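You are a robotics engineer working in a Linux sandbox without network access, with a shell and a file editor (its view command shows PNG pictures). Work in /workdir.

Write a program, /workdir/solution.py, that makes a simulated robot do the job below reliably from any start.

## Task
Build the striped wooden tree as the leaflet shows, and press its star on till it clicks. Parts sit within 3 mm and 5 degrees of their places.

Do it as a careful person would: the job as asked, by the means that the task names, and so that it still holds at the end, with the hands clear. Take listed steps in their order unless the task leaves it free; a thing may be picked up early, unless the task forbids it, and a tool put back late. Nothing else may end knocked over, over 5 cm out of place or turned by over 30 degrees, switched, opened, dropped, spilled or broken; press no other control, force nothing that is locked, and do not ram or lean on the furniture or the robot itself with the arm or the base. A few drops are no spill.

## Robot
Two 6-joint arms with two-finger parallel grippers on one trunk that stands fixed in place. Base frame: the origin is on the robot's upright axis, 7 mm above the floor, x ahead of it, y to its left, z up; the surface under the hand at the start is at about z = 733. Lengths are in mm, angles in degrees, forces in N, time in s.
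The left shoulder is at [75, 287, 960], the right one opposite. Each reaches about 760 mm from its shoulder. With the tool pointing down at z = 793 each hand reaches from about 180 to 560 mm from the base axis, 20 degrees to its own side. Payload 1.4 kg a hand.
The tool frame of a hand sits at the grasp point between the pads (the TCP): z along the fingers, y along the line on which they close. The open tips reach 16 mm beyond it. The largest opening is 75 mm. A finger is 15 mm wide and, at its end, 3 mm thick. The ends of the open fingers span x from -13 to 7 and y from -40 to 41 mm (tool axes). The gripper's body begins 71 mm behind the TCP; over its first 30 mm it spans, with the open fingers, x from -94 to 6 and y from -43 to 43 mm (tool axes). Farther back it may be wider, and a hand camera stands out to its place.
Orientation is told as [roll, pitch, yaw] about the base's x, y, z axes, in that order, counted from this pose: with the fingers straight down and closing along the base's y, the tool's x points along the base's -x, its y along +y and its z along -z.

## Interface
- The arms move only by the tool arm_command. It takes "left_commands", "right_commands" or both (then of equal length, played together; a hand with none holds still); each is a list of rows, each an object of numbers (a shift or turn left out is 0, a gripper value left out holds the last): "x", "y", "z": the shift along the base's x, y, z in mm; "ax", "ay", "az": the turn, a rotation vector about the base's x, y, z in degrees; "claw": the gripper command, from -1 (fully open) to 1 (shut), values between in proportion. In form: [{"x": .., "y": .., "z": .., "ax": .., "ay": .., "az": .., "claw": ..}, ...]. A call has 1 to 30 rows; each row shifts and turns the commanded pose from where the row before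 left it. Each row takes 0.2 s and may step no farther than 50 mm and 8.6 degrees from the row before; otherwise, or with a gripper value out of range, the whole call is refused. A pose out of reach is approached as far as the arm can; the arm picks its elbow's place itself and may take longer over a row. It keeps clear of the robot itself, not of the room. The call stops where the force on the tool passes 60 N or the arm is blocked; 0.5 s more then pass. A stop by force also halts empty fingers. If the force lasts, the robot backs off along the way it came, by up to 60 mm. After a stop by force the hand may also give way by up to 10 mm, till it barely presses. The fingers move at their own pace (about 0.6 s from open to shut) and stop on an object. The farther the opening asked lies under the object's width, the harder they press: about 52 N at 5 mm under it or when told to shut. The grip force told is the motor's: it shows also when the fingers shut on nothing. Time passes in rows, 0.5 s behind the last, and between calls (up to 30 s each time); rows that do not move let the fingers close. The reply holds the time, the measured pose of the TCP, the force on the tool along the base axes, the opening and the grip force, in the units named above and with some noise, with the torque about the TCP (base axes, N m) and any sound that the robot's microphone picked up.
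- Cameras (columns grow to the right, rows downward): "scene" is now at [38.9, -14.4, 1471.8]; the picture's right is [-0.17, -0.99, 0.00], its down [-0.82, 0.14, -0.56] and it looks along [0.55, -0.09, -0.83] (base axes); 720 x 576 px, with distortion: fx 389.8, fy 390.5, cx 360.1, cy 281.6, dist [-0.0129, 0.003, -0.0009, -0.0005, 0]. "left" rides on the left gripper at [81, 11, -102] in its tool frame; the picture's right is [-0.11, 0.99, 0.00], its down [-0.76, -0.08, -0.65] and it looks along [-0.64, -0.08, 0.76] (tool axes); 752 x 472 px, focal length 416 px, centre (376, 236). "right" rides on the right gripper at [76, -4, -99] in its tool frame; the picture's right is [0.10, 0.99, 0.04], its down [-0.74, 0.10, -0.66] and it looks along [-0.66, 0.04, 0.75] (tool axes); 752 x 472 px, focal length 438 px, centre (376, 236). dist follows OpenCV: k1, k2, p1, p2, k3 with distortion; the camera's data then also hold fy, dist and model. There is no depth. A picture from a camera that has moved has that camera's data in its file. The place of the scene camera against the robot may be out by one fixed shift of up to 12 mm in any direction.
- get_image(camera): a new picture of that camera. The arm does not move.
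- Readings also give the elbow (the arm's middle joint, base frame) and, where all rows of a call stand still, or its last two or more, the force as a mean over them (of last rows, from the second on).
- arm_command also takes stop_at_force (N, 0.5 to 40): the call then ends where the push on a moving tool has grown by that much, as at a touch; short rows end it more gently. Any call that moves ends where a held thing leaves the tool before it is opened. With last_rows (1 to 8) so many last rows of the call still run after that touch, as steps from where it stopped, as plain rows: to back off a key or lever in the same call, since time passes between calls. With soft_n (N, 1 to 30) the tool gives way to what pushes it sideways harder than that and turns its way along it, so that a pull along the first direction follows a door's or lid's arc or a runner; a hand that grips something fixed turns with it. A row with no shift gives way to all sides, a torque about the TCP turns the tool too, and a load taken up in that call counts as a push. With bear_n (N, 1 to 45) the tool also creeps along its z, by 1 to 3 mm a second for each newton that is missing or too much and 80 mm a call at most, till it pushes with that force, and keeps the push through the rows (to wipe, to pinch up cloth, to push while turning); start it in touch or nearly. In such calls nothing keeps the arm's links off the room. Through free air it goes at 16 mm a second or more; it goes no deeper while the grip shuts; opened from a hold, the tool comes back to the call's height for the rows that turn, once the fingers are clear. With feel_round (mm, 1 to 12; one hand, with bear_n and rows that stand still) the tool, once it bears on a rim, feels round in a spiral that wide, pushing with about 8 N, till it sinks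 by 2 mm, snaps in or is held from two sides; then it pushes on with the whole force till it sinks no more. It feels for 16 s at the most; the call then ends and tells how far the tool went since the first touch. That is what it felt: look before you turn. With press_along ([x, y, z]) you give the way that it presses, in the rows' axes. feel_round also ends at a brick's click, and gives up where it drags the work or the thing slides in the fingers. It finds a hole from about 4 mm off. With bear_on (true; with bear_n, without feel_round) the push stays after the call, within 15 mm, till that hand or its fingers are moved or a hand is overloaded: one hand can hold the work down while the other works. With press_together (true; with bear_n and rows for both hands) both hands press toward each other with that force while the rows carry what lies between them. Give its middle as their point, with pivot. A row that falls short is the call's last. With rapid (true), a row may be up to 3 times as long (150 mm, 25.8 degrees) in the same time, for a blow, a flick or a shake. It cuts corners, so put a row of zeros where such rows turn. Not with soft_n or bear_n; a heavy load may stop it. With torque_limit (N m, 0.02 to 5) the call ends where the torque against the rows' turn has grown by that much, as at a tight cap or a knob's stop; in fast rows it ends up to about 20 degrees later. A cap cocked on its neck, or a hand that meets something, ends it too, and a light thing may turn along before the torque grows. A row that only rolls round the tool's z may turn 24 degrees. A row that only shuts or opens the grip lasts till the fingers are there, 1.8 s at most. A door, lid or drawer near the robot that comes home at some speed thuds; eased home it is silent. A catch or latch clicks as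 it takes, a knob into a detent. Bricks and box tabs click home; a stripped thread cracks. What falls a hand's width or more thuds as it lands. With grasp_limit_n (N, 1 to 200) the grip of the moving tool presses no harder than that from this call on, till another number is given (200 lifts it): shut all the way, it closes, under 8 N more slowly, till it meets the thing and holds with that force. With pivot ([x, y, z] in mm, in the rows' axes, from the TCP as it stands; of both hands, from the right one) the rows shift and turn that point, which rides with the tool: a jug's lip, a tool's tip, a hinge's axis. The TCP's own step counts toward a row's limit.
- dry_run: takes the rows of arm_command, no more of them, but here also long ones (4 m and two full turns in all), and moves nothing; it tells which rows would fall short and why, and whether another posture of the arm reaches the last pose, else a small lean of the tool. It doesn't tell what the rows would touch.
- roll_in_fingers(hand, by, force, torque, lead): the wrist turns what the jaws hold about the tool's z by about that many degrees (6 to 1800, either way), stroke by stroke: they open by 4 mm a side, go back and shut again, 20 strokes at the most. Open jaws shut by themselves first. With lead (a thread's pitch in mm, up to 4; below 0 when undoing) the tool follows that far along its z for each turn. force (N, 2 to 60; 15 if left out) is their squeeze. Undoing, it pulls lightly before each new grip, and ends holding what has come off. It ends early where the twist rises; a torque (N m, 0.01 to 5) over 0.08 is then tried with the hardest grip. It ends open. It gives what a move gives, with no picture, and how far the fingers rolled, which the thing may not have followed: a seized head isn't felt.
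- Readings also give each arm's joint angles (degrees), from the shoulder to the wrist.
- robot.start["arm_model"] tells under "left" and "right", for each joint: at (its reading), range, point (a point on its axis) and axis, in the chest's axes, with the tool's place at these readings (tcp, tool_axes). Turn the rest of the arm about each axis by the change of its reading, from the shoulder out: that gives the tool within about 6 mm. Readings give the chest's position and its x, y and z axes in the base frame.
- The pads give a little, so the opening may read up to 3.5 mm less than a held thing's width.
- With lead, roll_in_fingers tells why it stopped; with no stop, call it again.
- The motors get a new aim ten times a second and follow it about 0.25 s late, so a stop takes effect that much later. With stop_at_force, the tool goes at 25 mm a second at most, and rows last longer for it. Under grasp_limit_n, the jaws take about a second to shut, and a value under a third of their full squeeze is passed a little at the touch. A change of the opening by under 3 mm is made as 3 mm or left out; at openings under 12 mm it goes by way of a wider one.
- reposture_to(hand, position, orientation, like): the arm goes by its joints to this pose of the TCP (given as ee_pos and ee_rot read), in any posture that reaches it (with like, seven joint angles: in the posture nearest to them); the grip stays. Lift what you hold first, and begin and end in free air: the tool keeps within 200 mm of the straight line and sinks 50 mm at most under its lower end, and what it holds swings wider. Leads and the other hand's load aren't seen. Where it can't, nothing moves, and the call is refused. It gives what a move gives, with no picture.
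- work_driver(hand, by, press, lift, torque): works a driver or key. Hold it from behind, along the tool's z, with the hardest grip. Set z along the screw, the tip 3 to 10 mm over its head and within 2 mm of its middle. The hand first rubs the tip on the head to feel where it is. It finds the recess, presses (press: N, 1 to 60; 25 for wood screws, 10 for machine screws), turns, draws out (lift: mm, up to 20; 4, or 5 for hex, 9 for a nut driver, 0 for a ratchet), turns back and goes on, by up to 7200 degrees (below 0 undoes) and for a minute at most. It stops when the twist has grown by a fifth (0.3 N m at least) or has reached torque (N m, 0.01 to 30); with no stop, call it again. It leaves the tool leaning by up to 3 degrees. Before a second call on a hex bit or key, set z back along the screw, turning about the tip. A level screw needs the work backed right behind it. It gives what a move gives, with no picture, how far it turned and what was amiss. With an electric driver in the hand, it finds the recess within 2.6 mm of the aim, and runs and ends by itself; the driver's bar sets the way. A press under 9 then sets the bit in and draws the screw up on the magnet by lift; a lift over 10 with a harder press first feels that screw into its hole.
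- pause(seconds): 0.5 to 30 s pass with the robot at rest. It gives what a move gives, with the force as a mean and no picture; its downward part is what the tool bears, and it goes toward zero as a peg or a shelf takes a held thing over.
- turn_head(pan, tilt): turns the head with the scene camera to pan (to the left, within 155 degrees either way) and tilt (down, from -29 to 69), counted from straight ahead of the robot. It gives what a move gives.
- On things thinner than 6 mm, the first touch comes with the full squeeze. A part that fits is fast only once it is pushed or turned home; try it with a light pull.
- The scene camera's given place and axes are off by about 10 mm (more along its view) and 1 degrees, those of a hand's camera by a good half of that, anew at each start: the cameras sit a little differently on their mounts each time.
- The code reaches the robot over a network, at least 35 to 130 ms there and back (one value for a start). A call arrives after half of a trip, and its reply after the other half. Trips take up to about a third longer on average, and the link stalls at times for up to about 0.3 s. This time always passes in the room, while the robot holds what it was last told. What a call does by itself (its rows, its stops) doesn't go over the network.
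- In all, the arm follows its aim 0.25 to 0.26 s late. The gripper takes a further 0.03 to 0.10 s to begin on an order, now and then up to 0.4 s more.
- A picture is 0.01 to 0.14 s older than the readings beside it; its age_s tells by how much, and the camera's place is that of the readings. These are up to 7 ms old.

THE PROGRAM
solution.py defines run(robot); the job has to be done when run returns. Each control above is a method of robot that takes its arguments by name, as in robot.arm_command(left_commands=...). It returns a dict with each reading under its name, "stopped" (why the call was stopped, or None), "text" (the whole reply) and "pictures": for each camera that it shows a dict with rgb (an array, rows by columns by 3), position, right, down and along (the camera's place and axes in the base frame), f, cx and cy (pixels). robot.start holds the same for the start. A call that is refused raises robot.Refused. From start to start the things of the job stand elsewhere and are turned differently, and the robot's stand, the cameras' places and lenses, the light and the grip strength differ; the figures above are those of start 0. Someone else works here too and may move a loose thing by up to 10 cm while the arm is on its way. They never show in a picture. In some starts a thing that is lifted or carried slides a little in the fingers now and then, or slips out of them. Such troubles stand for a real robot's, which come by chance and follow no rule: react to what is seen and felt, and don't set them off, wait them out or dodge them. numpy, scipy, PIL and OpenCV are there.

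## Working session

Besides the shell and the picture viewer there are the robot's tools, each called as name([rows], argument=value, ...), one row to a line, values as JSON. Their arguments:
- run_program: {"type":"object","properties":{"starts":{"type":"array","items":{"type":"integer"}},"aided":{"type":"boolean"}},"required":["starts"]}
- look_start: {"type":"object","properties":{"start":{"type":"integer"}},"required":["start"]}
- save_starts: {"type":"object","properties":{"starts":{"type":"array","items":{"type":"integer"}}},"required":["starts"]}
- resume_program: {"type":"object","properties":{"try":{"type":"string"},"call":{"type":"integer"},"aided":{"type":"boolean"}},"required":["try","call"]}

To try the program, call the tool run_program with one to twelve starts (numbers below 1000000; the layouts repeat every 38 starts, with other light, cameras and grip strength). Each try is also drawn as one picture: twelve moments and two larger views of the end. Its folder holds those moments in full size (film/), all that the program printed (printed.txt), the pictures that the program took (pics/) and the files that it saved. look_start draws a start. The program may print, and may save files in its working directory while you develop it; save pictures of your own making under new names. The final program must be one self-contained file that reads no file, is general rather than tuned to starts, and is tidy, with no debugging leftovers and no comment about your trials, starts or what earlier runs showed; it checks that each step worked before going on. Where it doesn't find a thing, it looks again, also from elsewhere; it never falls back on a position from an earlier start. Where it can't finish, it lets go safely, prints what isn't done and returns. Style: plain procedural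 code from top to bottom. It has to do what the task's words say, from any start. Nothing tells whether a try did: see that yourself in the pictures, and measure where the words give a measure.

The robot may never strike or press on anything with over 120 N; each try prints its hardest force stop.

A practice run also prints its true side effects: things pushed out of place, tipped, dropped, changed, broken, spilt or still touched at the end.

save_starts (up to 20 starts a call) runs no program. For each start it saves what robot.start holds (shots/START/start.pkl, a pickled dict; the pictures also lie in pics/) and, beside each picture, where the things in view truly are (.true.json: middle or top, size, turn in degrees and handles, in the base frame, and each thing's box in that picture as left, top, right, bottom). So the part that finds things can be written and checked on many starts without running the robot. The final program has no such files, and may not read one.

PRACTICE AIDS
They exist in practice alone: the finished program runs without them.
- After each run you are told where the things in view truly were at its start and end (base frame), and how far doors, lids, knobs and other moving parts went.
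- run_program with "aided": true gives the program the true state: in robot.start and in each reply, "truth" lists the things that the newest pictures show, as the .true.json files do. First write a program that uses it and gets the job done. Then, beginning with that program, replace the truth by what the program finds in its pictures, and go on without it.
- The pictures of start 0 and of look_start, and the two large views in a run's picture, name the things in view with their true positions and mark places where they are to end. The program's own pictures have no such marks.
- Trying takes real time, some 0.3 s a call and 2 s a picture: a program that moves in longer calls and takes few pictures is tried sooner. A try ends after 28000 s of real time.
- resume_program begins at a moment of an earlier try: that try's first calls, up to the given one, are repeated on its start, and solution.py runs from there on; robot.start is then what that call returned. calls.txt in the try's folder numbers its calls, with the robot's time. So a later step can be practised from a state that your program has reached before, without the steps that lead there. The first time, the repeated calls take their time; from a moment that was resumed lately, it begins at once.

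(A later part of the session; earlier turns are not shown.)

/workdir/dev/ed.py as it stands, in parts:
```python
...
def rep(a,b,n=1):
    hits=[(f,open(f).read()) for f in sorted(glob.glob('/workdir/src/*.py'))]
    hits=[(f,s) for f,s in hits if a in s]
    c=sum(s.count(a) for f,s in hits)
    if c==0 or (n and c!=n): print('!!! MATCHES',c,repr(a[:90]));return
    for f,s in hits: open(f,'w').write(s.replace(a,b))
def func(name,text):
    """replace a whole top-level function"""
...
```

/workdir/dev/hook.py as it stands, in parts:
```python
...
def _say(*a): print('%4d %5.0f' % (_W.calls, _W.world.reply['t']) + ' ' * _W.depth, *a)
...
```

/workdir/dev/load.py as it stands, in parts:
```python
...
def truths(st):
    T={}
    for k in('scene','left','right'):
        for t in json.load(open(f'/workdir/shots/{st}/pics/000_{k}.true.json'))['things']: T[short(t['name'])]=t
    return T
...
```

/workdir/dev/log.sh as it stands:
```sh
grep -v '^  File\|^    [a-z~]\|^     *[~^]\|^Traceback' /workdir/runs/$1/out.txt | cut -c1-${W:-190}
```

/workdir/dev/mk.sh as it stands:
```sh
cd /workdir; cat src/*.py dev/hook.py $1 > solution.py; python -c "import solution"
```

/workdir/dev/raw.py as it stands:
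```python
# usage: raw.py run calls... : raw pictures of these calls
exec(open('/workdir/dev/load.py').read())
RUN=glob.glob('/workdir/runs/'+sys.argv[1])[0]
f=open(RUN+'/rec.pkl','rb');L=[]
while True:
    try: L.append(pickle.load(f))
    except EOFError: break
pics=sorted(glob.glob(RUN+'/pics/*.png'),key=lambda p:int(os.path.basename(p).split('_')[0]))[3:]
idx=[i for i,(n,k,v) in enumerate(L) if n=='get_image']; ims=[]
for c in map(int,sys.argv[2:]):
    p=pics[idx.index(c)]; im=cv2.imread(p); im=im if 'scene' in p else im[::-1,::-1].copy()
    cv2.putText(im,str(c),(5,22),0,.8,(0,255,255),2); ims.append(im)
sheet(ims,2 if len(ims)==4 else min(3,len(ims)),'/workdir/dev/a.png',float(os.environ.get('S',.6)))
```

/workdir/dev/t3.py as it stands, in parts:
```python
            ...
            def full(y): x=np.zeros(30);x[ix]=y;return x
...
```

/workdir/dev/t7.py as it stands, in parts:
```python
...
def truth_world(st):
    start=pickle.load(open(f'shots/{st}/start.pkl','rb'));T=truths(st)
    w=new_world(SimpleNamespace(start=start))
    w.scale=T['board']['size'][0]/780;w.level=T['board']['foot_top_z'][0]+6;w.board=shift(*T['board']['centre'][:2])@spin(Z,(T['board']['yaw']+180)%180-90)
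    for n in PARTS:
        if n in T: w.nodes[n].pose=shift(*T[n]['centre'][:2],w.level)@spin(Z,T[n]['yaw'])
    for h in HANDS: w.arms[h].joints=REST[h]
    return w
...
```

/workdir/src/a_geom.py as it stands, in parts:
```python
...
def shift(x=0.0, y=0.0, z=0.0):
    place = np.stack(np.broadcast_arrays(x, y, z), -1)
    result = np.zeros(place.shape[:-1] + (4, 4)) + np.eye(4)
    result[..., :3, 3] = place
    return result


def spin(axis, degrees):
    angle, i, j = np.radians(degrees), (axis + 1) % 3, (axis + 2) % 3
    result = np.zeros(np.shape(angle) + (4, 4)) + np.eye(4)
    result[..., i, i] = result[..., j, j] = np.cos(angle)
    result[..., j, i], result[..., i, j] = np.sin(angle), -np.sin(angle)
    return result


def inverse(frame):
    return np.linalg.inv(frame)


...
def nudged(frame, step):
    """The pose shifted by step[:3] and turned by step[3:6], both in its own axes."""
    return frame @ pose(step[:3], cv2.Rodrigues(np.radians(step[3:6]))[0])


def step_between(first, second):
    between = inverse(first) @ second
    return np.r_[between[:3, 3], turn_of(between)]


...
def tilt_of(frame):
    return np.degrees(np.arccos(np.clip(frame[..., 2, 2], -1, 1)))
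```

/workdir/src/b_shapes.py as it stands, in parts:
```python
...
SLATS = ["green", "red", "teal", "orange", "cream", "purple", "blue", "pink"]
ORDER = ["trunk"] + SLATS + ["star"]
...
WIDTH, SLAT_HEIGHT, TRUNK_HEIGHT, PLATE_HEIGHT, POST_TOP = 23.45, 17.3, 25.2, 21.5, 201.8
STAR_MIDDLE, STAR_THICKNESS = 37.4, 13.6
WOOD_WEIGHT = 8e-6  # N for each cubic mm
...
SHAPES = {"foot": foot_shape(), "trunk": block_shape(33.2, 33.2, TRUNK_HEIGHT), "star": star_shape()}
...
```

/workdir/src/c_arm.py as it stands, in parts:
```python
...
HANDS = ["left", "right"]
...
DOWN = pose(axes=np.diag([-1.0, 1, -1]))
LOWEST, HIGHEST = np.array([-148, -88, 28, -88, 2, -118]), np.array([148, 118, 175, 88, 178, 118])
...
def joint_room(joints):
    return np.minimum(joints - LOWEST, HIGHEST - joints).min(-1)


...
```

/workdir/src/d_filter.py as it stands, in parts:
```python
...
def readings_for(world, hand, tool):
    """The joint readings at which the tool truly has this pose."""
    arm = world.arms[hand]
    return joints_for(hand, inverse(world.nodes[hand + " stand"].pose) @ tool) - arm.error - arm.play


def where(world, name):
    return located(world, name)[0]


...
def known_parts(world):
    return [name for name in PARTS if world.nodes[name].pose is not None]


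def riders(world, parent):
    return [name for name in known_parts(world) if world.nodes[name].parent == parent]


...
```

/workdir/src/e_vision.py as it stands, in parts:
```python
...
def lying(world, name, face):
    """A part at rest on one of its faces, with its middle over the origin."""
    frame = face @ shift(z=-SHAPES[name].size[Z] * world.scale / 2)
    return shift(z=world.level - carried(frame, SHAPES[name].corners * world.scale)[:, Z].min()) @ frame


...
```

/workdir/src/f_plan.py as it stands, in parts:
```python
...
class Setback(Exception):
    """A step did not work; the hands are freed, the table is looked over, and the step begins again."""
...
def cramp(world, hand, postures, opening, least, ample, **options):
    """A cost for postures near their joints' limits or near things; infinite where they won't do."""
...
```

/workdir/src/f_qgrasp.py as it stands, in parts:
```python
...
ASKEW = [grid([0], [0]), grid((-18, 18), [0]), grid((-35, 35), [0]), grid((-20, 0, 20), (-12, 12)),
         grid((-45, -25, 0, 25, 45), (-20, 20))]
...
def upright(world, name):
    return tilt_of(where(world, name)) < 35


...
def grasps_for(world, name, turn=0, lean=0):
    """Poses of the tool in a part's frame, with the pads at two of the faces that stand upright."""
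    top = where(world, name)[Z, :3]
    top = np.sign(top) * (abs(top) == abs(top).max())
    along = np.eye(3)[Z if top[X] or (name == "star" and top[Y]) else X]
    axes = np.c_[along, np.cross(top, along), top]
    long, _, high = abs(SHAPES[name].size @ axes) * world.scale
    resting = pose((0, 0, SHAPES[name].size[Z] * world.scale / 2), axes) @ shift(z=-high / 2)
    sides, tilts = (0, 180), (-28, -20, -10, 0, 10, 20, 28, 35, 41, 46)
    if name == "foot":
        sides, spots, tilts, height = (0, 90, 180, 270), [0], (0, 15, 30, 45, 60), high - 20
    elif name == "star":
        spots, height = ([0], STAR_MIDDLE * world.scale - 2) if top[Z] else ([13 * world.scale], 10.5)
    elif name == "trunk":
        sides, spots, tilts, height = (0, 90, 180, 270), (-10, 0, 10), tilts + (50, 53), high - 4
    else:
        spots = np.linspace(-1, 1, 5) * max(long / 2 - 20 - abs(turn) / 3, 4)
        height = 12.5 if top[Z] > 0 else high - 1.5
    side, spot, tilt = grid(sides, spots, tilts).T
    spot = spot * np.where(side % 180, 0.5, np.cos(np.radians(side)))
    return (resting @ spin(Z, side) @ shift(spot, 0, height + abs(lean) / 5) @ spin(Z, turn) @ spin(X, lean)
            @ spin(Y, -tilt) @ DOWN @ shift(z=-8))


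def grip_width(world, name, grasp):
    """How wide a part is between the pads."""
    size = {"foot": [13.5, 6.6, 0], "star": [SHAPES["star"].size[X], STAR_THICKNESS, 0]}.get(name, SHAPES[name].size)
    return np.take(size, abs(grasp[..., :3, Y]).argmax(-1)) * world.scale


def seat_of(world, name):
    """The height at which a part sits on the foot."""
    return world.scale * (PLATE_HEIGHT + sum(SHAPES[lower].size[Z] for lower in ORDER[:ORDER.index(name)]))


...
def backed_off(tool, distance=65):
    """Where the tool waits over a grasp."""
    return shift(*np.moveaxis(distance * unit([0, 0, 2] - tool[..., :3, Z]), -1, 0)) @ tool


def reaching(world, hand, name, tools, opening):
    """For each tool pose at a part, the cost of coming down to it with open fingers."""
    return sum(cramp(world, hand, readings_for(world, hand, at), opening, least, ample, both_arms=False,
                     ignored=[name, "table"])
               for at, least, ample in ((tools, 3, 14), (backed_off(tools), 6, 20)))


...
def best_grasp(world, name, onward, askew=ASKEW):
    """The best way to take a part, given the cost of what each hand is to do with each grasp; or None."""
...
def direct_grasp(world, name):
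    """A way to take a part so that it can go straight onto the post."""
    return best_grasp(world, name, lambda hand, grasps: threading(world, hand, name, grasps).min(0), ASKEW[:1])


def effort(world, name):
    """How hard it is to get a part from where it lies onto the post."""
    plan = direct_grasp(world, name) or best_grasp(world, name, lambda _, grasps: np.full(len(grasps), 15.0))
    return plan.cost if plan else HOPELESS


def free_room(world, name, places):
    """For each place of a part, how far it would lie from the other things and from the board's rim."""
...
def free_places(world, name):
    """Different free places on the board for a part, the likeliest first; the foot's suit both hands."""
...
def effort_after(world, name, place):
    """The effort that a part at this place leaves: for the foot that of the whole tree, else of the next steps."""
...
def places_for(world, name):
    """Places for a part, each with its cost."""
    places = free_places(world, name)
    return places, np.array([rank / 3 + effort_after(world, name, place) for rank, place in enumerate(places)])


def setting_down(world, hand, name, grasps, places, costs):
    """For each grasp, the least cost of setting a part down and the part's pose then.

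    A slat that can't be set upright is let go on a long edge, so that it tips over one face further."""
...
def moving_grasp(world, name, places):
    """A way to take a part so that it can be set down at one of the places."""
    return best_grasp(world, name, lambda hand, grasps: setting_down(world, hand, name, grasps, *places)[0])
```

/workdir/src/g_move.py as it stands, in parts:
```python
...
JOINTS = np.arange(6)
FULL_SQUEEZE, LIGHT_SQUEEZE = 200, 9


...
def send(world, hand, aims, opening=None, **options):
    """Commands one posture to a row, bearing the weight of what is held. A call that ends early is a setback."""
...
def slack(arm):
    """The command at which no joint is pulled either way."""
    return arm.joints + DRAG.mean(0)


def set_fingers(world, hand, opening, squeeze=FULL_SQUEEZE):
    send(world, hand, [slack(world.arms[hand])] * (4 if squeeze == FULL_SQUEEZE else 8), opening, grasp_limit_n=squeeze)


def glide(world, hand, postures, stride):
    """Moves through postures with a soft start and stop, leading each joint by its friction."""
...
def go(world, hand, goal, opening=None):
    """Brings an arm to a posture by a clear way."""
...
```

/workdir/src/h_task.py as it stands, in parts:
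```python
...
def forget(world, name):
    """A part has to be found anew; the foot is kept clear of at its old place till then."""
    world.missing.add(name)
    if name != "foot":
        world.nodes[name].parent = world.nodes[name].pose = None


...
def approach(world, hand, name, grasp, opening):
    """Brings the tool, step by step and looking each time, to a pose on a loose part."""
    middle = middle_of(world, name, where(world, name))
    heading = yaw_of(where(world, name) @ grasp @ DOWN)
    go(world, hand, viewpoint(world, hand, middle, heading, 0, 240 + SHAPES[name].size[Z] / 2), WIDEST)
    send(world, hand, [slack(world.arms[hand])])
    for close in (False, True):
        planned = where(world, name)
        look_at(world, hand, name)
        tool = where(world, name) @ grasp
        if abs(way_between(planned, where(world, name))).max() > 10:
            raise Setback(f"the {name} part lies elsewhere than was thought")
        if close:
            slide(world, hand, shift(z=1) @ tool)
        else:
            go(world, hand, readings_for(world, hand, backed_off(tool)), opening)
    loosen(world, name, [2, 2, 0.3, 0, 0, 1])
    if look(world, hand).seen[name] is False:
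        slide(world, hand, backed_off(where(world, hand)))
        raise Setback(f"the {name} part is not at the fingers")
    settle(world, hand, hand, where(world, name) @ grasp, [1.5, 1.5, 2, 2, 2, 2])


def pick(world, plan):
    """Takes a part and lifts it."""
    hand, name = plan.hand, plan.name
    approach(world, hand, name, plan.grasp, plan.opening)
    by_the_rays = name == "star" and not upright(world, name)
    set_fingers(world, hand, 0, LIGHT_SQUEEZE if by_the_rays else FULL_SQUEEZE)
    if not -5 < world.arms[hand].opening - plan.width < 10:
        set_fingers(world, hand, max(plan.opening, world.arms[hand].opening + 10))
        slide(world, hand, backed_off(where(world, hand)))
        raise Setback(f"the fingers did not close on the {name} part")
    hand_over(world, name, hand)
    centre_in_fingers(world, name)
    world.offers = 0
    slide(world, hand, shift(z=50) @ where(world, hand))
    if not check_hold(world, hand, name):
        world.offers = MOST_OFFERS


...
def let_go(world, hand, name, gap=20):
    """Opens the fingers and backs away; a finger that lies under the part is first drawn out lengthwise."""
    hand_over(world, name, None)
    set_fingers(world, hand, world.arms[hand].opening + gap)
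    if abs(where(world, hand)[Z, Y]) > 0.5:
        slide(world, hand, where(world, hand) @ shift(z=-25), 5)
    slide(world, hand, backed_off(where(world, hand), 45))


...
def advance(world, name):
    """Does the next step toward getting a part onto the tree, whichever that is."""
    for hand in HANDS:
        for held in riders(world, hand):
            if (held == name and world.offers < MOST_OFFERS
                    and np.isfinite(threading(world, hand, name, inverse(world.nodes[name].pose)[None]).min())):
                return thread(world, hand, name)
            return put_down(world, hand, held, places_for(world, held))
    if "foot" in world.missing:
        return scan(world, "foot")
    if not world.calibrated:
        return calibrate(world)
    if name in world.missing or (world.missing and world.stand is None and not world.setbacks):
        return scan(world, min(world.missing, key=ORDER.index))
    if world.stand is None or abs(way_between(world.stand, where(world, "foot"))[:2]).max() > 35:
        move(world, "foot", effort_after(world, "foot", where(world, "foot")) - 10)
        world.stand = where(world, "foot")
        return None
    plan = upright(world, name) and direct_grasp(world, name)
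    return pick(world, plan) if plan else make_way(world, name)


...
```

```bash
cd /workdir && sh dev/log.sh 025_start5 | awk '$1>=165' | grep -v ' look \|settled' | head -70; echo; sh dev/log.sh 025_start22 | awk '$1>=105' | grep -v ' look ' | head -50
```

```text
 165   335   slid [ 0.5 -5.7  5.4 -0.9 -0.3 -0.3] F [-1.4, 0.5, 0.6]
 166   337   slid [-1.7 -1.1 -3.9  0.3  0.8 -0.1] F [-0.5, 0.2, -1.2]
 166   337   forget star
 169   343 search scene star True (array([409. ,  64.3, 756.5]), -24, 90)
 169   343 make_way star
 169   343  move star
 169   343  drag star
 169   343   approach left star
 172   356    forget star
 173   356    search left star True (array([409.7,  63.1, 756.5]), -24, 90)
 174   358    fingers 0 0.0 43.0
 177   362    slid [-0.4 -0.2 -0.1 -0.1  0.1  0.2] F [0.1, -0.4, 0.8]
 179   364   slid [-0.1 -1.3 11.  -0.1  0.1  0.2] F [-2.1, -0.1, 6.4]
 181   372   slid [-0.3 -5.   5.  -0.7 -0.1 -0.2] F [-1.9, 1.8, 0.7]
 182   374   slid [-3.   0.5 -6.3  0.7  1.  -0.1] F [-0.9, 0.5, -1.7]
 182   374   forget star
 186   384 search scene star True (array([409.7,  60.6, 756.5]), -24, 90)
 186   384 make_way star
 186   384  move star
 186   384   approach right star
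 188   392    forget star
 189   392    search right star True (array([411.4,  59.2, 756.1]), -24, 90)
 192   400    slid [ 0.6 -0.7  2.9  0.1 -0.  -0.4] F [-1.6, -2.5, 2.1]
 204   415   fingers 0 44.7 0.0
 206   420   slid [ 0.2  1.7 -1.2  0.1 -0.  -0. ] F [1.2, 1.2, -0.2]
 206   420   SETBACK the fingers did not close on the star part
 209   426 make_way star
 209   426  move star
 209   426   approach right star
 215   442    slid [ 2.2  0.   3.1  0.1 -0.2 -0.2] F [-2.6, -2.2, 2.0]
 227   456   fingers 0 44.7 0.0
 229   461   slid [-0.7 -0.2 -3.1 -0.2  0.3  0. ] F [0.2, 0.5, -0.3]
 229   461   SETBACK the fingers did not close on the star part
 232   468 make_way star
 232   468  move star
 232   468   approach right star
 239   486    slid [-2.2 -3.1  3.5 -0.4  0.7 -0.4] F [-1.7, -2.6, 5.0]
 251   501   fingers 0 44.4 0.1
 253   505   slid [ 0.1 -0.4 -1.8 -0.2  0.1  0.2] F [0.4, -0.5, -1.7]
 253   505   SETBACK the fingers did not close on the star part
 256   512 make_way star
 256   512  move star
 256   512   approach right star
 263   530    slid [-0.9  1.5 -0.2  0.1  0.1 -0.1] F [-0.7, -2.0, 0.8]
 266   534   fingers 0 45.1 0.0
 268   538   slid [-0.6 -2.1 -4.1 -0.5  0.6 -0. ] F [1.4, 0.0, -0.9]
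 268   538   SETBACK the fingers did not close on the star part
 270   543 make_way star
 270   543  move star
 270   543   approach right star
 276   558    slid [ 0.1  0.7 -0.1 -0.1  0.2  0.1] F [-0.5, -1.7, 0.7]
 278   561   fingers 0 42.0 0.1
 280   566   slid [ 1.4  0.4 -0.1  0.1 -0.1 -0.1] F [0.6, 0.2, -1.6]
 280   566   SETBACK the fingers did not close on the star part

 105   219  fingers 29 29.2 0.0
 106   222  slid [-1.4 -1.4 -2.5 -0.4  0.6  0. ] F [0.9, 0.9, -2.6]
 107   226  slid [ 0.2  0.4  1.   0.3 -0.4  0.1] F [0.9, 1.0, -2.0]
 107   226 forget star
 107   226 === DROPPED star
 110   233 search scene star True (array([358.1,  70.1, 758.1]), -37, 90)
 110   233 make_way star
 110   233  move star
 110   233   approach right star
 112   241    forget star
 113   241    search right star True (array([357.9,  69.9, 758.2]), -37, 90)
 116   249    slid [ 2.5  5.6  4.4  1.  -0.9  0.2] F [-0.5, -1.2, 1.9]
 127   262    settled right False [ 3.   4.1  5.6  0.4 -0.5 -0.1]
 128   264   fingers 0 42.2 0.0
 130   269   slid [ 3.5  2.   2.4  0.4 -0.4  0. ] F [0.9, 1.2, -0.8]
 130   269   SETBACK the fingers did not close on the star part
 132   275 search scene star True (array([353.8,  79.8, 758.2]), -27, 90)
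 132   275 make_way star
 132   275  move star
 132   275  drag star
 132   275   approach left star
 135   287    forget star
 136   287    search left star True (array([351.5,  80.2, 758.1]), -25, 90)
 137   289    fingers 0 0.0 42.5
 140   294    slid [-0.9  0.6  1.   0.2  0.  -0.2] F [-0.2, 0.1, 2.1]
 141   294    settled left True [-0.2 -0.5  1.6  0.2 -0.3 -0.6]
 142   296   slid [-0.3 -0.9 12.7  0.1 -0.1  0.2] F [-1.1, -0.3, 10.0]
 144   304   slid [ 2.9  2.5  3.7  0.1 -0.6  0.3] F [-1.6, 1.8, 0.3]
 145   306   slid [-0.6  4.3 -5.2  0.9  0.6  0.1] F [-0.1, -0.2, -0.3]
 145   306   forget star
 150   318 search scene star True (array([339.3,  13.6, 750.7]), 10, 0)
 150   318 === UPRIGHT star 2
```

```bash
cd /workdir && sh dev/log.sh 025_start5 | awk '$1>=186 && $1<=210'; sed -n '200,208p' runs/025_start5/calls.txt | cut -c1-300; python dev/raw.py 025_start5 191 193 216 264
```

```text
 186   384 look scene 10  
 186   384 search scene star True (array([409.7,  60.6, 756.5]), -24, 90)
 186   384 make_way star
 186   384  move star
 186   384   approach right star
 188   392    forget star
 189   392    look right 6  
 189   392    search right star True (array([411.4,  59.2, 756.1]), -24, 90)
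 191   396    look right 8  
 192   400    slid [ 0.6 -0.7  2.9  0.1 -0.  -0.4] F [-1.6, -2.5, 2.1]
 193   400    look right 7  
 203   413    settled right False [ 3.1  0.4  5.   0.7 -1.2 -0.4]
 204   415   fingers 0 44.7 0.0
 206   420   slid [ 0.2  1.7 -1.2  0.1 -0.  -0. ] F [1.2, 1.2, -0.2]
 206   420   SETBACK the fingers did not close on the star part
 209   426 look scene 11  
 209   426 make_way star
 209   426  move star
 209   426   approach right star
200 408.9 s arm_command
201 410.1 s arm_command
202 411.4 s arm_command
203 412.6 s arm_command
204 414.9 s arm_command
205 416.3 s arm_command
206 419.5 s arm_command
207 421.2 s arm_command
208 426.4 s arm_command
```

View /workdir/dev/a.png

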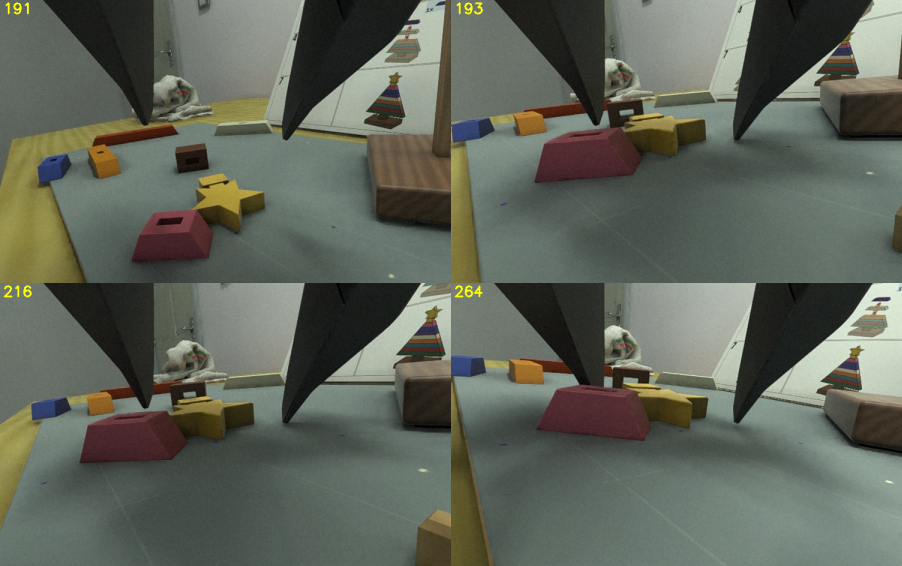

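```bash
cd /workdir; cat dev/joints.py dev/trace.py dev/replay.py dev/load.py; python dev/joints.py 025_start5 right 191 204; python dev/joints.py 025_start22 right 115 128
```

```text
# usage: joints.py run hand first last
exec(open('/workdir/dev/load.py').read())
np.set_printoptions(precision=2, suppress=True, linewidth=220)
RUN=glob.glob('/workdir/runs/'+sys.argv[1])[0]; hand=sys.argv[2]; a,b=int(sys.argv[3]),int(sys.argv[4])
f=open(RUN+'/rec.pkl','rb');L=[]
while True:
    try: L.append(pickle.load(f))
    except EOFError: break
aim=read_pose(L[0][2],hand); prev=None
for i,(n,k,v) in enumerate(L):
    if n=='arm_command' and hand+'_commands' in k:
        aims=[]
        for r in k[hand+'_commands']:
            R=Rotation.from_rotvec([r['ax'],r['ay'],r['az']],degrees=True).as_matrix()
            aim=pose(aim[:3,3]+[r['x'],r['y'],r['z']],R@aim[:3,:3]); aims.append(joints_for(hand,aim))
        j=joints_for(hand,read_pose(v,hand))
        if a<=i<=b:
            print(i,len(aims),'cmd',aims[0]-prev,'last',aims[-1]-j,'moved',j-prev,'at',j.round(1), v['text'][:int(os.environ.get('T',0))])
        if v['stopped'] or 'out of reach' in v['text']: aim=read_pose(v,hand)
        prev=j
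# usage: trace.py run first last  : prints each follow and how much it moved the state
s=open('/workdir/dev/replay.py').read()
import sys
A=int(sys.argv[2]); del sys.argv[2]
s=s.replace("want=list(","""_f0=follow
def follow(w,v,n):
    b={k:where(w,k) for k in known_parts(w)+['scene camera']}; c={h:w.nodes[h+' camera'].pose for h in HANDS}; sc=w.scale
    r=_f0(w,v,n); f=_W.fits.get(n)
    if _W.calls>=A and f:
        d={k:way_between(b[k],where(w,k)) for k in b}
        print(_W.calls,v.camera,n,r,'sup %.2f met %.2f sur %.0f share %.2f'%(f.support,f.met.mean(),f.surprise,f.share),'step',f.step,'| scene',d['scene camera'],'sc %.2f'%(100*(w.scale/sc-1)),file=sys.stderr)
    return r
want=list(""")
exec(s)
# usage: replay.py run [call numbers to draw...]
exec(open('/workdir/dev/load.py').read())
RUN=glob.glob('/workdir/runs/'+sys.argv[1])[0]
if os.environ.get('NEW'): exec(open('/workdir/dev/hook.py').read())
else: exec(open(RUN+'/solution.py').read())
def records(run):
    f=open(run+'/rec.pkl','rb');L=[]
    while True:
        try: L.append(pickle.load(f))
        except EOFError: return L
class Done(BaseException): pass
class Fake:
    Refused=type('Refused',(Exception,),{})
    def __init__(s,last): s.L=records(RUN);s.last=last;s.pics=sorted(glob.glob(RUN+'/pics/*.png'),key=lambda p:int(os.path.basename(p).split('_')[0]))[3:];s.start=s.L[0][2]
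    def __getattr__(s,n):
        def f(**k):
            if _W.calls>=min(s.last,len(s.L)-1): raise Done
            _W.calls+=1;m,kk,v=s.L[_W.calls]
            if m!=n or set(k)!=set(kk) or k.get('camera')!=kk.get('camera'): print('DIVERGED at',_W.calls,file=sys.stderr);raise Done
            for c,p in v['pictures'].items(): p['rgb']=cv2.imread(s.pics.pop(0))[...,::-1].copy()
            return v
        return f
want=list(map(int,sys.argv[2:]));_W.keep=lambda c:c in want
out=sys.stdout;sys.stdout=open('/workdir/dev/replay.txt','w')
try: _run(Fake(max(want) if want else 1e9))
except (Done,Setback): pass
finally: sys.stdout.close();sys.stdout=out
w=_W.world
if _W.views: sheet(_W.views,min(3,len(_W.views)) if len(_W.views)!=4 else 2,'/workdir/dev/a.png',.8 if len(_W.views) not in(1,2,4) else 1)
import glob,pickle,json,sys,time,os
for _f in sorted(glob.glob('/workdir/src/*.py')): exec(compile(open(_f).read(),_f,'exec'))
np.set_printoptions(precision=2,suppress=True,linewidth=190)
if 'DRAG' not in globals(): DRAG=STICK=np.zeros(6)
def short(n): return n.split()[0] if 'slat' in n else n.split()[-1]
def truths(st):
    T={}
    for k in('scene','left','right'):
        for t in json.load(open(f'/workdir/shots/{st}/pics/000_{k}.true.json'))['things']: T[short(t['name'])]=t
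    return T
def middle(w,n):
    c=carried(where(w,n),np.array([[0,0,SHAPES[n].size[2]*w.scale/2]]))[0];return c
def draw(w,v,fits=None,cover=True):
    im=np.ascontiguousarray(v.shot['rgb'][...,::-1]).copy()
    if cover:
        e=cv2.morphologyEx((v.cover<FAR).astype(np.uint8),cv2.MORPH_GRADIENT,np.ones((2,2)))>0;im[e]=(255,120,0)
        e=cv2.morphologyEx(board_area(w,v,0).astype(np.uint8),cv2.MORPH_GRADIENT,np.ones((2,2)))>0;im[e]=(0,255,255)
    for n,f in (fits or {}).items():
        if f is None: continue
        for u,m in zip(f.samples.pixels,f.met):
            x,y=np.round(u).astype(int);im[max(y,0):y+2,max(x,0):x+2]=(0,255,0) if m>.5 else (0,0,255)
    return im
def sheet(ims,cols,out,sc=1):
    ims=[cv2.resize(i,None,fx=sc,fy=sc,interpolation=cv2.INTER_AREA) for i in ims]
    H=max(i.shape[0] for i in ims);W=max(i.shape[1] for i in ims)
    ims=[np.pad(i,((0,H-i.shape[0]),(0,W-i.shape[1]),(0,0))) for i in ims]
    while len(ims)%cols: ims.append(ims[0]*0)
    cv2.imwrite(out,np.vstack([np.hstack(ims[k:k+cols]) for k in range(0,len(ims),cols)]))
192 12 cmd [ 0.13  1.28  0.25 -1.01  0.45  0.4 ] last [ 0.17  1.65 -1.36 -1.08  0.32  0.25] moved [  0.58  11.27  -0.54 -11.89   1.22   1.2 ] at [ 40.2  34.4 120.4 -18.4  77.4   5. ] 
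194 3 cmd [ 0.96  2.64 -0.22 -2.68 -1.51 -1.49] last [ 0.31  0.92 -0.26 -0.45 -0.64 -0.26] moved [ 0.12  0.17  0.04 -1.11 -0.25 -0.43] at [ 40.3  34.6 120.4 -19.5  77.2   4.6] 
195 3 cmd [ 0.83  2.66 -0.2  -1.44 -1.42 -0.  ] last [ 0.25  0.84 -0.16 -0.63 -0.6  -0.06] moved [ 0.04  0.09 -0.04  0.04 -0.08  0.04] at [ 40.3  34.6 120.4 -19.4  77.1   4.6] 
196 3 cmd [ 0.83  2.8  -0.2  -1.6  -1.52 -1.03] last [ 0.2   0.83 -0.29 -0.38 -0.69 -0.29] moved [ 0.05  0.02  0.09 -0.19  0.07 -0.05] at [ 40.4  34.7 120.5 -19.6  77.2   4.6] 
197 3 cmd [ 0.81  3.   -0.2  -1.61 -1.81 -0.  ] last [ 0.29  0.79 -0.09 -0.7  -0.58 -0.04] moved [-0.08  0.03 -0.11  0.17 -0.09  0.03] at [ 40.3  34.7 120.4 -19.5  77.1   4.6] 
198 3 cmd [ 1.03  3.23 -0.2  -1.81 -1.89 -1.02] last [ 0.25  0.76 -0.22 -0.27 -0.49 -0.19] moved [ 0.02  0.05  0.02 -0.24 -0.11 -0.14] at [ 40.3  34.7 120.4 -19.7  77.    4.5] 
199 3 cmd [ 1.06  3.4  -0.2  -0.   -1.89  0.7 ] last [ 0.23  0.74 -0.21  0.03 -0.59  0.26] moved [ 0.01  0.02  0.01 -0.04  0.08  0.08] at [ 40.3  34.8 120.4 -19.7  77.1   4.6] 
200 3 cmd [ 1.11  3.62 -0.2  -0.   -2.15 -0.  ] last [ 0.25  0.7  -0.24  0.18 -0.5   0.09] moved [-0.02  0.04  0.04 -0.15 -0.07 -0.09] at [ 40.3  34.8 120.4 -19.9  77.    4.5] 
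201 3 cmd [ 1.21  3.81 -0.2   1.01 -2.18  0.71] last [ 0.25  0.69 -0.1   0.22 -0.5   0.35] moved [-0.    0.01 -0.1   0.19 -0.01  0.  ] at [ 40.3  34.8 120.3 -19.7  77.    4.5] 
202 3 cmd [ 1.24  4.05 -0.2   0.95 -2.29  0.73] last [ 0.24  0.69 -0.18  0.39 -0.52  0.32] moved [ 0.01  0.01 -0.02  0.01  0.01  0.01] at [ 40.3  34.8 120.3 -19.7  77.    4.5] 
203 3 cmd [ 1.21  4.07 -0.2   1.04 -2.3   0.74] last [ 0.25  0.69 -0.32  0.64 -0.53  0.33] moved [-0.01 -0.    0.12 -0.21  0.   -0.01] at [ 40.3  34.8 120.4 -19.9  77.    4.5] 
204 8 cmd [ 0.   -0.25 -0.2  -0.    0.   -0.  ] last [ 0.07 -0.21 -0.09 -0.06 -0.23 -0.01] moved [-0.07 -0.04 -0.11  0.06  0.23  0.01] at [ 40.2  34.8 120.3 -19.9  77.2   4.5] 
116 15 cmd [-0.    1.24 -0.23 -0.99  0.04 -0.01] last [-0.31  1.13 -0.87 -0.11  0.1   0.02] moved [ -0.03  15.84  -1.93 -15.54   0.5    0.08] at [ 50.5  28.  137.1 -37.3  91.5  21.9] 
118 3 cmd [-1.29 -0.35 -0.21  3.4  -1.37 -0.87] last [-0.13 -0.19 -0.29  2.19 -0.57 -0.37] moved [-0.47 -0.16  0.09  0.07 -0.14 -0.11] at [ 50.   27.8 137.1 -37.2  91.3  21.8] 
119 3 cmd [-0.   -0.25 -0.2   3.43 -1.39 -0.82] last [-0.06 -0.22 -0.17  2.04 -0.17 -0.04] moved [ 0.03 -0.03 -0.03  0.05 -0.45 -0.35] at [ 50.   27.8 137.1 -37.2  90.9  21.4] 
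120 3 cmd [-0.54 -0.25 -0.2   3.74  0.85  0.84] last [-0.19 -0.24 -0.25  2.15 -0.09  0.37] moved [-0.   -0.01  0.05 -0.02  0.47  0.08] at [ 50.   27.8 137.2 -37.2  91.3  21.5] 
121 3 cmd [-0.54 -0.25 -0.2   3.88 -1.34  0.84] last [-0.14 -0.23 -0.19  2.03 -0.4   0.38] moved [-0.03 -0.02 -0.01  0.04 -0.24  0.02] at [ 50.   27.7 137.2 -37.1  91.1  21.5] 
122 3 cmd [ 0.   -0.25 -0.2   4.13 -1.1   0.86] last [-0.03 -0.29 -0.17  2.08 -0.34  0.43] moved [ 0.    0.04 -0.03 -0.01 -0.08 -0.06] at [ 50.   27.8 137.1 -37.1  91.   21.5] 
123 3 cmd [-0.   -0.25 -0.2   4.39 -1.05  1.02] last [-0.02 -0.24 -0.22  2.14 -0.41  0.31] moved [-0.02 -0.01  0.02 -0.05  0.05  0.11] at [ 50.   27.8 137.2 -37.2  91.1  21.6] 
124 3 cmd [-0.   -0.25 -0.2   4.65 -1.17  0.91] last [ 0.02 -0.22 -0.15  1.94 -0.34  0.3 ] moved [-0.03 -0.03 -0.05  0.16 -0.06  0.02] at [ 50.   27.7 137.1 -37.   91.   21.6] 
125 3 cmd [-0.   -0.25 -0.2   4.86 -1.12 -0.  ] last [-0.21 -0.24 -0.11  1.91 -0.55  0.01] moved [ 0.23 -0.01 -0.09  0.17  0.21  0.02] at [ 50.2  27.7 137.  -36.9  91.2  21.6] 
126 3 cmd [-0.81 -0.25 -0.2   4.91 -1.51 -0.  ] last [-0.17 -0.2  -0.04  1.73 -0.27  0.08] moved [-0.14 -0.05 -0.16  0.37 -0.26 -0.06] at [ 50.1  27.7 136.9 -36.5  91.   21.5] 
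127 3 cmd [-0.61 -0.25 -0.2   4.93 -0.    0.95] last [-0.24 -0.18 -0.26  1.95 -0.2   0.26] moved [ 0.06 -0.07  0.06  0.17  0.2   0.08] at [ 50.1  27.6 136.9 -36.3  91.1  21.6] 
128 8 cmd [-0.   -0.25 -0.2  -0.   -0.    0.  ] last [-0.08 -0.25 -0.19 -0.05 -0.    0.07] moved [ 0.08  0.   -0.01  0.05  0.   -0.07] at [ 50.2  27.6 136.9 -36.3  91.2  21.6] 
```

```bash
cd /workdir && cat dev/t7.py dev/ed.py; nproc
```

```text
exec(open('/workdir/dev/load.py').read())
def truth_world(st):
    start=pickle.load(open(f'shots/{st}/start.pkl','rb'));T=truths(st)
    w=new_world(SimpleNamespace(start=start))
    w.scale=T['board']['size'][0]/780;w.level=T['board']['foot_top_z'][0]+6;w.board=shift(*T['board']['centre'][:2])@spin(Z,(T['board']['yaw']+180)%180-90)
    for n in PARTS:
        if n in T: w.nodes[n].pose=shift(*T[n]['centre'][:2],w.level)@spin(Z,T[n]['yaw'])
    for h in HANDS: w.arms[h].joints=REST[h]
    return w
if __name__=='__main__':
  for st in list(map(int,sys.argv[1:])) or [s for s in range(38) if "board" in truths(s)]:
    if 'board' not in truths(st): continue
    w=truth_world(st);t0=time.time()
    if 'foot' not in known_parts(w): continue
    w.peg=where(w,'star')[:3,3] if 'star' in known_parts(w) else None;now=effort_after(w,'foot',where(w,'foot'))
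    P=places_for(w,'foot');g=moving_grasp(w,'foot',P)
    msg='%2d now %3.0f '%(st,now)
    if g and g.cost<now:
        S=setting_down(w,g.hand,'foot',g.grasp[None],*P)[1]
        msg+='->%3.0f (%3.0f,%3.0f,%3.0f)g%2.0f'%(g.cost,*S[0][:2,3],yaw_of(S[0]),free_room(w,'foot',S[:1])[0][0]);w.nodes['foot'].pose=S[0]
    else: msg+='stay' if g else 'STUCK'
    for n in ORDER:
        if n in known_parts(w):
            g=direct_grasp(w,n)
            if g is None:
                P=places_for(w,n);g=moving_grasp(w,n,P)
                msg+=' %s(%.0f,%.0f,%.0f)'%(n,*where(w,n)[:2,3],yaw_of(where(w,n)))+(':%.0f t%.0f l%.0f'%(g.cost,np.degrees(np.arcsin(abs(g.grasp[:2,1]).min())),np.degrees(np.arcsin(g.grasp[2,1]))) if g else ':***')
            elif (fall:=lowest_hold(w,g.hand,n,g.grasp)-seat_of(w,n))>30 or n=='trunk': msg+=' [%s t%.0f f%.0f]'%(n,np.degrees(np.arcsin(-g.grasp[2,0])),fall)
        w.nodes[n].parent='foot';w.nodes[n].pose=shift(z=seat_of(w,n))
    print(msg,'%.0fs'%(time.time()-t0),flush=True)
import glob
def rep(a,b,n=1):
    hits=[(f,open(f).read()) for f in sorted(glob.glob('/workdir/src/*.py'))]
    hits=[(f,s) for f,s in hits if a in s]
    c=sum(s.count(a) for f,s in hits)
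    if c==0 or (n and c!=n): print('!!! MATCHES',c,repr(a[:90]));return
    for f,s in hits: open(f,'w').write(s.replace(a,b))
def func(name,text):
    """replace a whole top-level function"""
    import re
    for f in sorted(glob.glob('/workdir/src/*.py')):
        s=open(f).read();m=re.search(r'^def %s\(.*?(?=\n\n\n|\Z)'%name,s,re.S|re.M)
        if m:
            t=text.strip('\n');rest=s[m.end():]
            if not t: s=(s[:m.start()].rstrip('\n')+(rest or '\n'))
            else: s=s[:m.start()]+t+(rest or '\n')
            open(f,'w').write(s);return
    print('!!! NO FUNC',name)
2
```

```bash
cd /workdir && cat > /tmp/e.py <<'EOF'
exec(open('/workdir/dev/ed.py').read())
rep('''    elif name == "star":
        spots, height = ([0], STAR_MIDDLE * world.scale - 2) if top[Z] else ([13 * world.scale], 10.5)
''','''    elif name == "star" and top[Z]:
        spots, height = [0], STAR_MIDDLE * world.scale - 2
    elif name == "star":  # lying flat, it is taken in the notches under its arms
        spots, tilts, height = [-7], (10, 20, 25, 30, 35, 41), 10.5
''')
rep('"star": [SHAPES["star"].size[X], STAR_THICKNESS, 0]}','"star": [STAR_WAIST, STAR_THICKNESS, 0]}')
rep('STAR_MIDDLE, STAR_THICKNESS = 37.4, 13.6','STAR_MIDDLE, STAR_THICKNESS, STAR_WAIST = 37.4, 13.6, 32.0')
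rep('FULL_SQUEEZE, LIGHT_SQUEEZE = 200, 9\n','')
func('set_fingers','''
def set_fingers(world, hand, opening):
    send(world, hand, [slack(world.arms[hand])] * 4, opening)
''')
rep('''    by_the_rays = name == "star" and not upright(world, name)
    set_fingers(world, hand, 0, LIGHT_SQUEEZE if by_the_rays else FULL_SQUEEZE)
''','''    set_fingers(world, hand, 0)
''')
rep('plan = upright(world, name) and direct_grasp(world, name)','plan = direct_grasp(world, name)')
rep('''    places = free_places(world, name)
    return places, np.array([rank / 3 + effort_after(world, name, place) for rank, place in enumerate(places)])''',
'''    places = free_places(world, name)
    costs = np.arange(len(places)) / 3
    if name == "star":  # it may also be laid flat, with its top toward the robot
        flat = places @ shift(z=-world.level) @ spin(Z, -90) @ lying(world, name, spin(X, 90))
        roomy = free_room(world, name, flat)[0] > 9
        places, costs = np.vstack([places, flat[roomy]]), np.r_[costs, costs[roomy] + 10]
    return places, costs + [effort_after(world, name, place) for place in places]''')
func('slide','''
def straight_line(world, hand, start, end):
    step = step_between(start, end)
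    return readings_for(world, hand, np.array([nudged(start, step * share) for share in np.linspace(0.1, 1, 10)]))


def slide(world, hand, tool, stride=12, start=None):
    """Moves the tool along a straight line, from where it is unless told otherwise."""
    postures = straight_line(world, hand, where(world, hand) if start is None else start, tool)
    if joint_room(postures).min() < -1:
        raise Setback(f"the {hand} arm can't reach that far")
    glide(world, hand, postures, stride)


def back_off(world, hand):
    """Lifts the open fingers away from a part, as straight as the joints allow."""
    postures = straight_line(world, hand, where(world, hand), backed_off(where(world, hand), 45))
    glide(world, hand, np.clip(postures, LOWEST + 2, HIGHEST - 2), 12)
''')
rep('slide(world, hand, backed_off(where(world, hand)))','back_off(world, hand)',2)
rep('slide(world, hand, backed_off(where(world, hand), 45))','back_off(world, hand)',2)
EOF
python /tmp/e.py
cat > dev/t12.py <<'EOF'
# lying star / trunk: what can be done?
s=open('/workdir/dev/t7.py').read(); exec(s[:s.index("if __name__")])
rng=np.random.default_rng(1); name=sys.argv[1]; from collections import Counter; C=Counter()
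for k in range(int(sys.argv[2])):
    st=int(rng.integers(38))
    if 'board' not in truths(st): continue
    w=truth_world(st)
    if len(known_parts(w))<11: continue
    P=free_places(w,'foot'); w.nodes['foot'].pose=P[0]
    for n in ORDER[:ORDER.index(name)]: w.nodes[n].parent='foot';w.nodes[n].pose=shift(z=seat_of(w,n))
    face=spin(X,90) if name=='star' or rng.random()<.6 else spin(Y,90)
    a,b=where(w,name)[:2,3],where(w,'foot')[:2,3]
    while True:
        xy=a+(b-a)*rng.random()+rng.normal(0,40,2); yaw=rng.uniform(-180,180)
        w.nodes[name].pose=shift(*xy)@spin(Z,yaw)@lying(w,name,face)
        g,r=free_room(w,name,where(w,name)[None])
        if g[0]>0 and r[0]>0: break
    t0=time.time(); g=direct_grasp(w,name); how='direct'
    if not g:
        P=places_for(w,name); g=moving_grasp(w,name,P); how='none'
        if g:
            S=setting_down(w,g.hand,name,g.grasp[None],*P)[1][0]; how='move%.0f'%tilt_of(S)
    C[how]+=1
    print(xy.round(),round(yaw),'XY'[int(abs(face[Z,X])>.5)],how,g and ('%.0f'%g.cost,'t%.0f'%tilt_of(where(w,name)@g.grasp@DOWN)),'%.0fs'%(time.time()-t0),end=' | ',flush=True)
print(C)
EOF
python dev/t12.py star 30 & python dev/t12.py trunk 30 > /tmp/tr.txt; wait; cat /tmp/tr.txt
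```

```text
[387.  -3.] 18 X none None 2s | [355. -64.] -61 X move0 ('3', 't41') 1s | [371. -39.] -79 X move0 ('3', 't41') 1s | [ 438. -157.] 81 X move90 ('17', 't10') 1s | [ 308. -183.] -138 X direct ('2', 't35') 0s | [443. -80.] -86 X direct ('2', 't41') 0s | [359. -48.] -127 X move90 ('13', 't10') 1s | [ 384. -160.] 121 X move90 ('28', 't10') 1s | [ 413. -116.] -28 X move0 ('3', 't41') 1s | [ 284. -120.] -157 X move90 ('13', 't10') 1s | [402. -74.] 69 X move90 ('16', 't10') 1s | [ 395. -105.] -86 X move0 ('3', 't41') 1s | [396. -76.] 81 X move90 ('27', 't20') 1s | [ 421. -102.] -134 X move0 ('2', 't41') 1s | [464. -69.] 31 X move0 ('3', 't41') 1s | [ 396. -113.] -19 X move0 ('2', 't41') 1s | [352. -54.] -67 X move0 ('3', 't41') 1s | [339. -72.] 99 X move90 ('13', 't10') 1s | [363. -50.] -74 X none None 1s | [347.  12.] -135 X direct ('1', 't25') 0s | [344.  65.] 123 X move90 ('13', 't10') 1s | [ 369. -121.] 22 X move0 ('3', 't41') 1s | [ 439. -115.] 99 X move90 ('29', 't10') 1s | [405. -90.] -113 X direct ('2', 't41') 0s | [338. -44.] -124 X direct ('2', 't41') 0s | [392. -86.] -132 X move90 ('26', 't10') 1s | [ 316. -155.] -18 X direct ('2', 't41') 0s | [ 263. -166.] -86 X move90 ('30', 't10') 1s | Counter({'move90': 11, 'move0': 9, 'direct': 6, 'none': 2})
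[334. 125.] -28 Y none None 1s | [367. 107.] 91 Y move0 ('16', 't53') 1s | [498. 105.] 166 X move0 ('12', 't50') 1s | [431.  13.] 169 Y move0 ('3', 't50') 1s | [415. -62.] -86 X direct ('5', 't50') 0s | [368.  84.] -127 Y none None 1s | [342.  35.] 136 Y move0 ('3', 't46') 1s | [449.  76.] 79 X none None 1s | [488. -50.] 48 X none None 1s | [470.  77.] 16 X none None 1s | [421. -85.] 45 Y none None 1s | [379.  99.] 159 Y move0 ('9', 't53') 1s | [423. 103.] -8 Y none None 1s | [427. 127.] 105 X none None 1s | [439.  24.] 102 Y none None 1s | [321.  83.] 54 X none None 1s | [377. -63.] -31 X direct ('0', 't41') 0s | [342. -78.] 91 X none None 1s | [470. -13.] -150 X none None 1s | [449.  34.] -12 Y none None 2s | [401.  28.] 21 Y none None 1s | [378. 101.] 121 X none None 2s | [369.  27.] 174 X direct ('3', 't41') 0s | [397. -98.] 27 X direct ('2', 't41') 0s | [354.  -5.] 100 X move0 ('11', 't50') 2s | [401.  16.] -1 X move0 ('18', 't50') 1s | [365. -54.] 153 Y direct ('5', 't53') 0s | [ 379. -103.] 160 Y none None 2s | [385.  72.] -38 Y none None 1s | [386.  61.] 128 X none None 1s | Counter({'none': 18, 'move0': 7, 'direct': 5})
```

```bash
cd /workdir && cat > /tmp/e.py <<'EOF'
exec(open('/workdir/dev/ed.py').read())
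func('setting_down','''
def slants_for(name, grasps):
    """The slants at which a part may be let go, each with its cost for each grasp.

    A block that can't be set upright is let go on an edge, so that it tips over one face further."""
    if name in SLATS:
        needed = np.select([grasps[:, Z, Z] > 0.6, abs(grasps[:, Z, Y]) > 0.7], [113, 36], 0)
        return [(spin(X, roll), np.where(needed == abs(roll), 6 * abs(grasps[:, X, Z]) * (needed > 0), np.inf))
                for roll in {*needed, *-needed}]
    on_edge = [*spin(X, [31, -31, 149, -149]), *spin(Y, [41, -41, 139, -139])] if name == "trunk" else []
    return [(np.eye(4), np.zeros(len(grasps)))] + [(slant, np.full(len(grasps), 5.0)) for slant in on_edge]


def setting_down(world, hand, name, grasps, places, costs):
    """For each grasp, the least cost of setting a part down and the part's pose then."""
    poses, totals = [], []
    for (place, cost), way, (slant, extra) in itertools.product(zip(places, costs), (0, 180), slants_for(name, grasps)):
        poses.append(place @ spin(Z, way) @ shift(z=-world.level) @ lying(world, name, slant))
        tools = poses[-1] @ grasps
        totals.append(np.where(tools[:, Z, Z] < -0.25, cost + extra, np.inf))
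        usable = np.isfinite(totals[-1])
        if usable.any():
            opening = grip_width(world, name, grasps[usable]).max() + (6 if tilt_of(slant) else 14)
            totals[-1][usable] += reaching(world, hand, name, tools[usable], opening)
    if not poses:
        raise Setback(f"there is no free place for the {name} part")
    return np.min(totals, 0), np.array(poses)[np.argmin(totals, 0)]
''')
EOF
python /tmp/e.py; python dev/t12.py trunk 30 | sed 's/.*Counter/Counter/'
cat > dev/x_drop.py <<'EOF'
# drops the trunk and the star first, then runs the whole job
_adv = advance
_done = set()
def advance(w, name):
    if name in ('trunk', 'star') and name not in _done and name not in w.missing and w.stand is not None and not any(riders(w, x) for x in HANDS):
        _done.add(name)
        rng = np.random.default_rng(int(abs(w.robot.start['left_ee_pos'][0]) * 10))
        plan = best_grasp(w, name, lambda h, g: abs(g[:, X, Z]) * 10, ASKEW[:1])
        if plan:
            pick(w, plan); h = plan.hand; g = inverse(w.nodes[name].pose)
            P = np.array([p @ shift(z=42) @ spin(Z, way) @ spin(X, r) @ g for p in free_places(w, name) for way in (0, 180) for r in (66, -66)])
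            J = readings_for(w, h, P); c = cramp(w, h, J, 40, 5, 30, ignored=[name]) + rng.random(len(P)) * 2
            if np.isfinite(c.min()):
                go(w, h, J[c.argmin()]); let_go(w, h, name, 16); forget(w, name); _say('=== DROPPED', name)
            return
    return _adv(w, name)
EOF
sh dev/mk.sh dev/x_drop.py
```

```text
Counter({'move149': 10, 'move41': 7, 'direct': 5, 'move139': 4, 'move31': 2, 'move0': 2})
```

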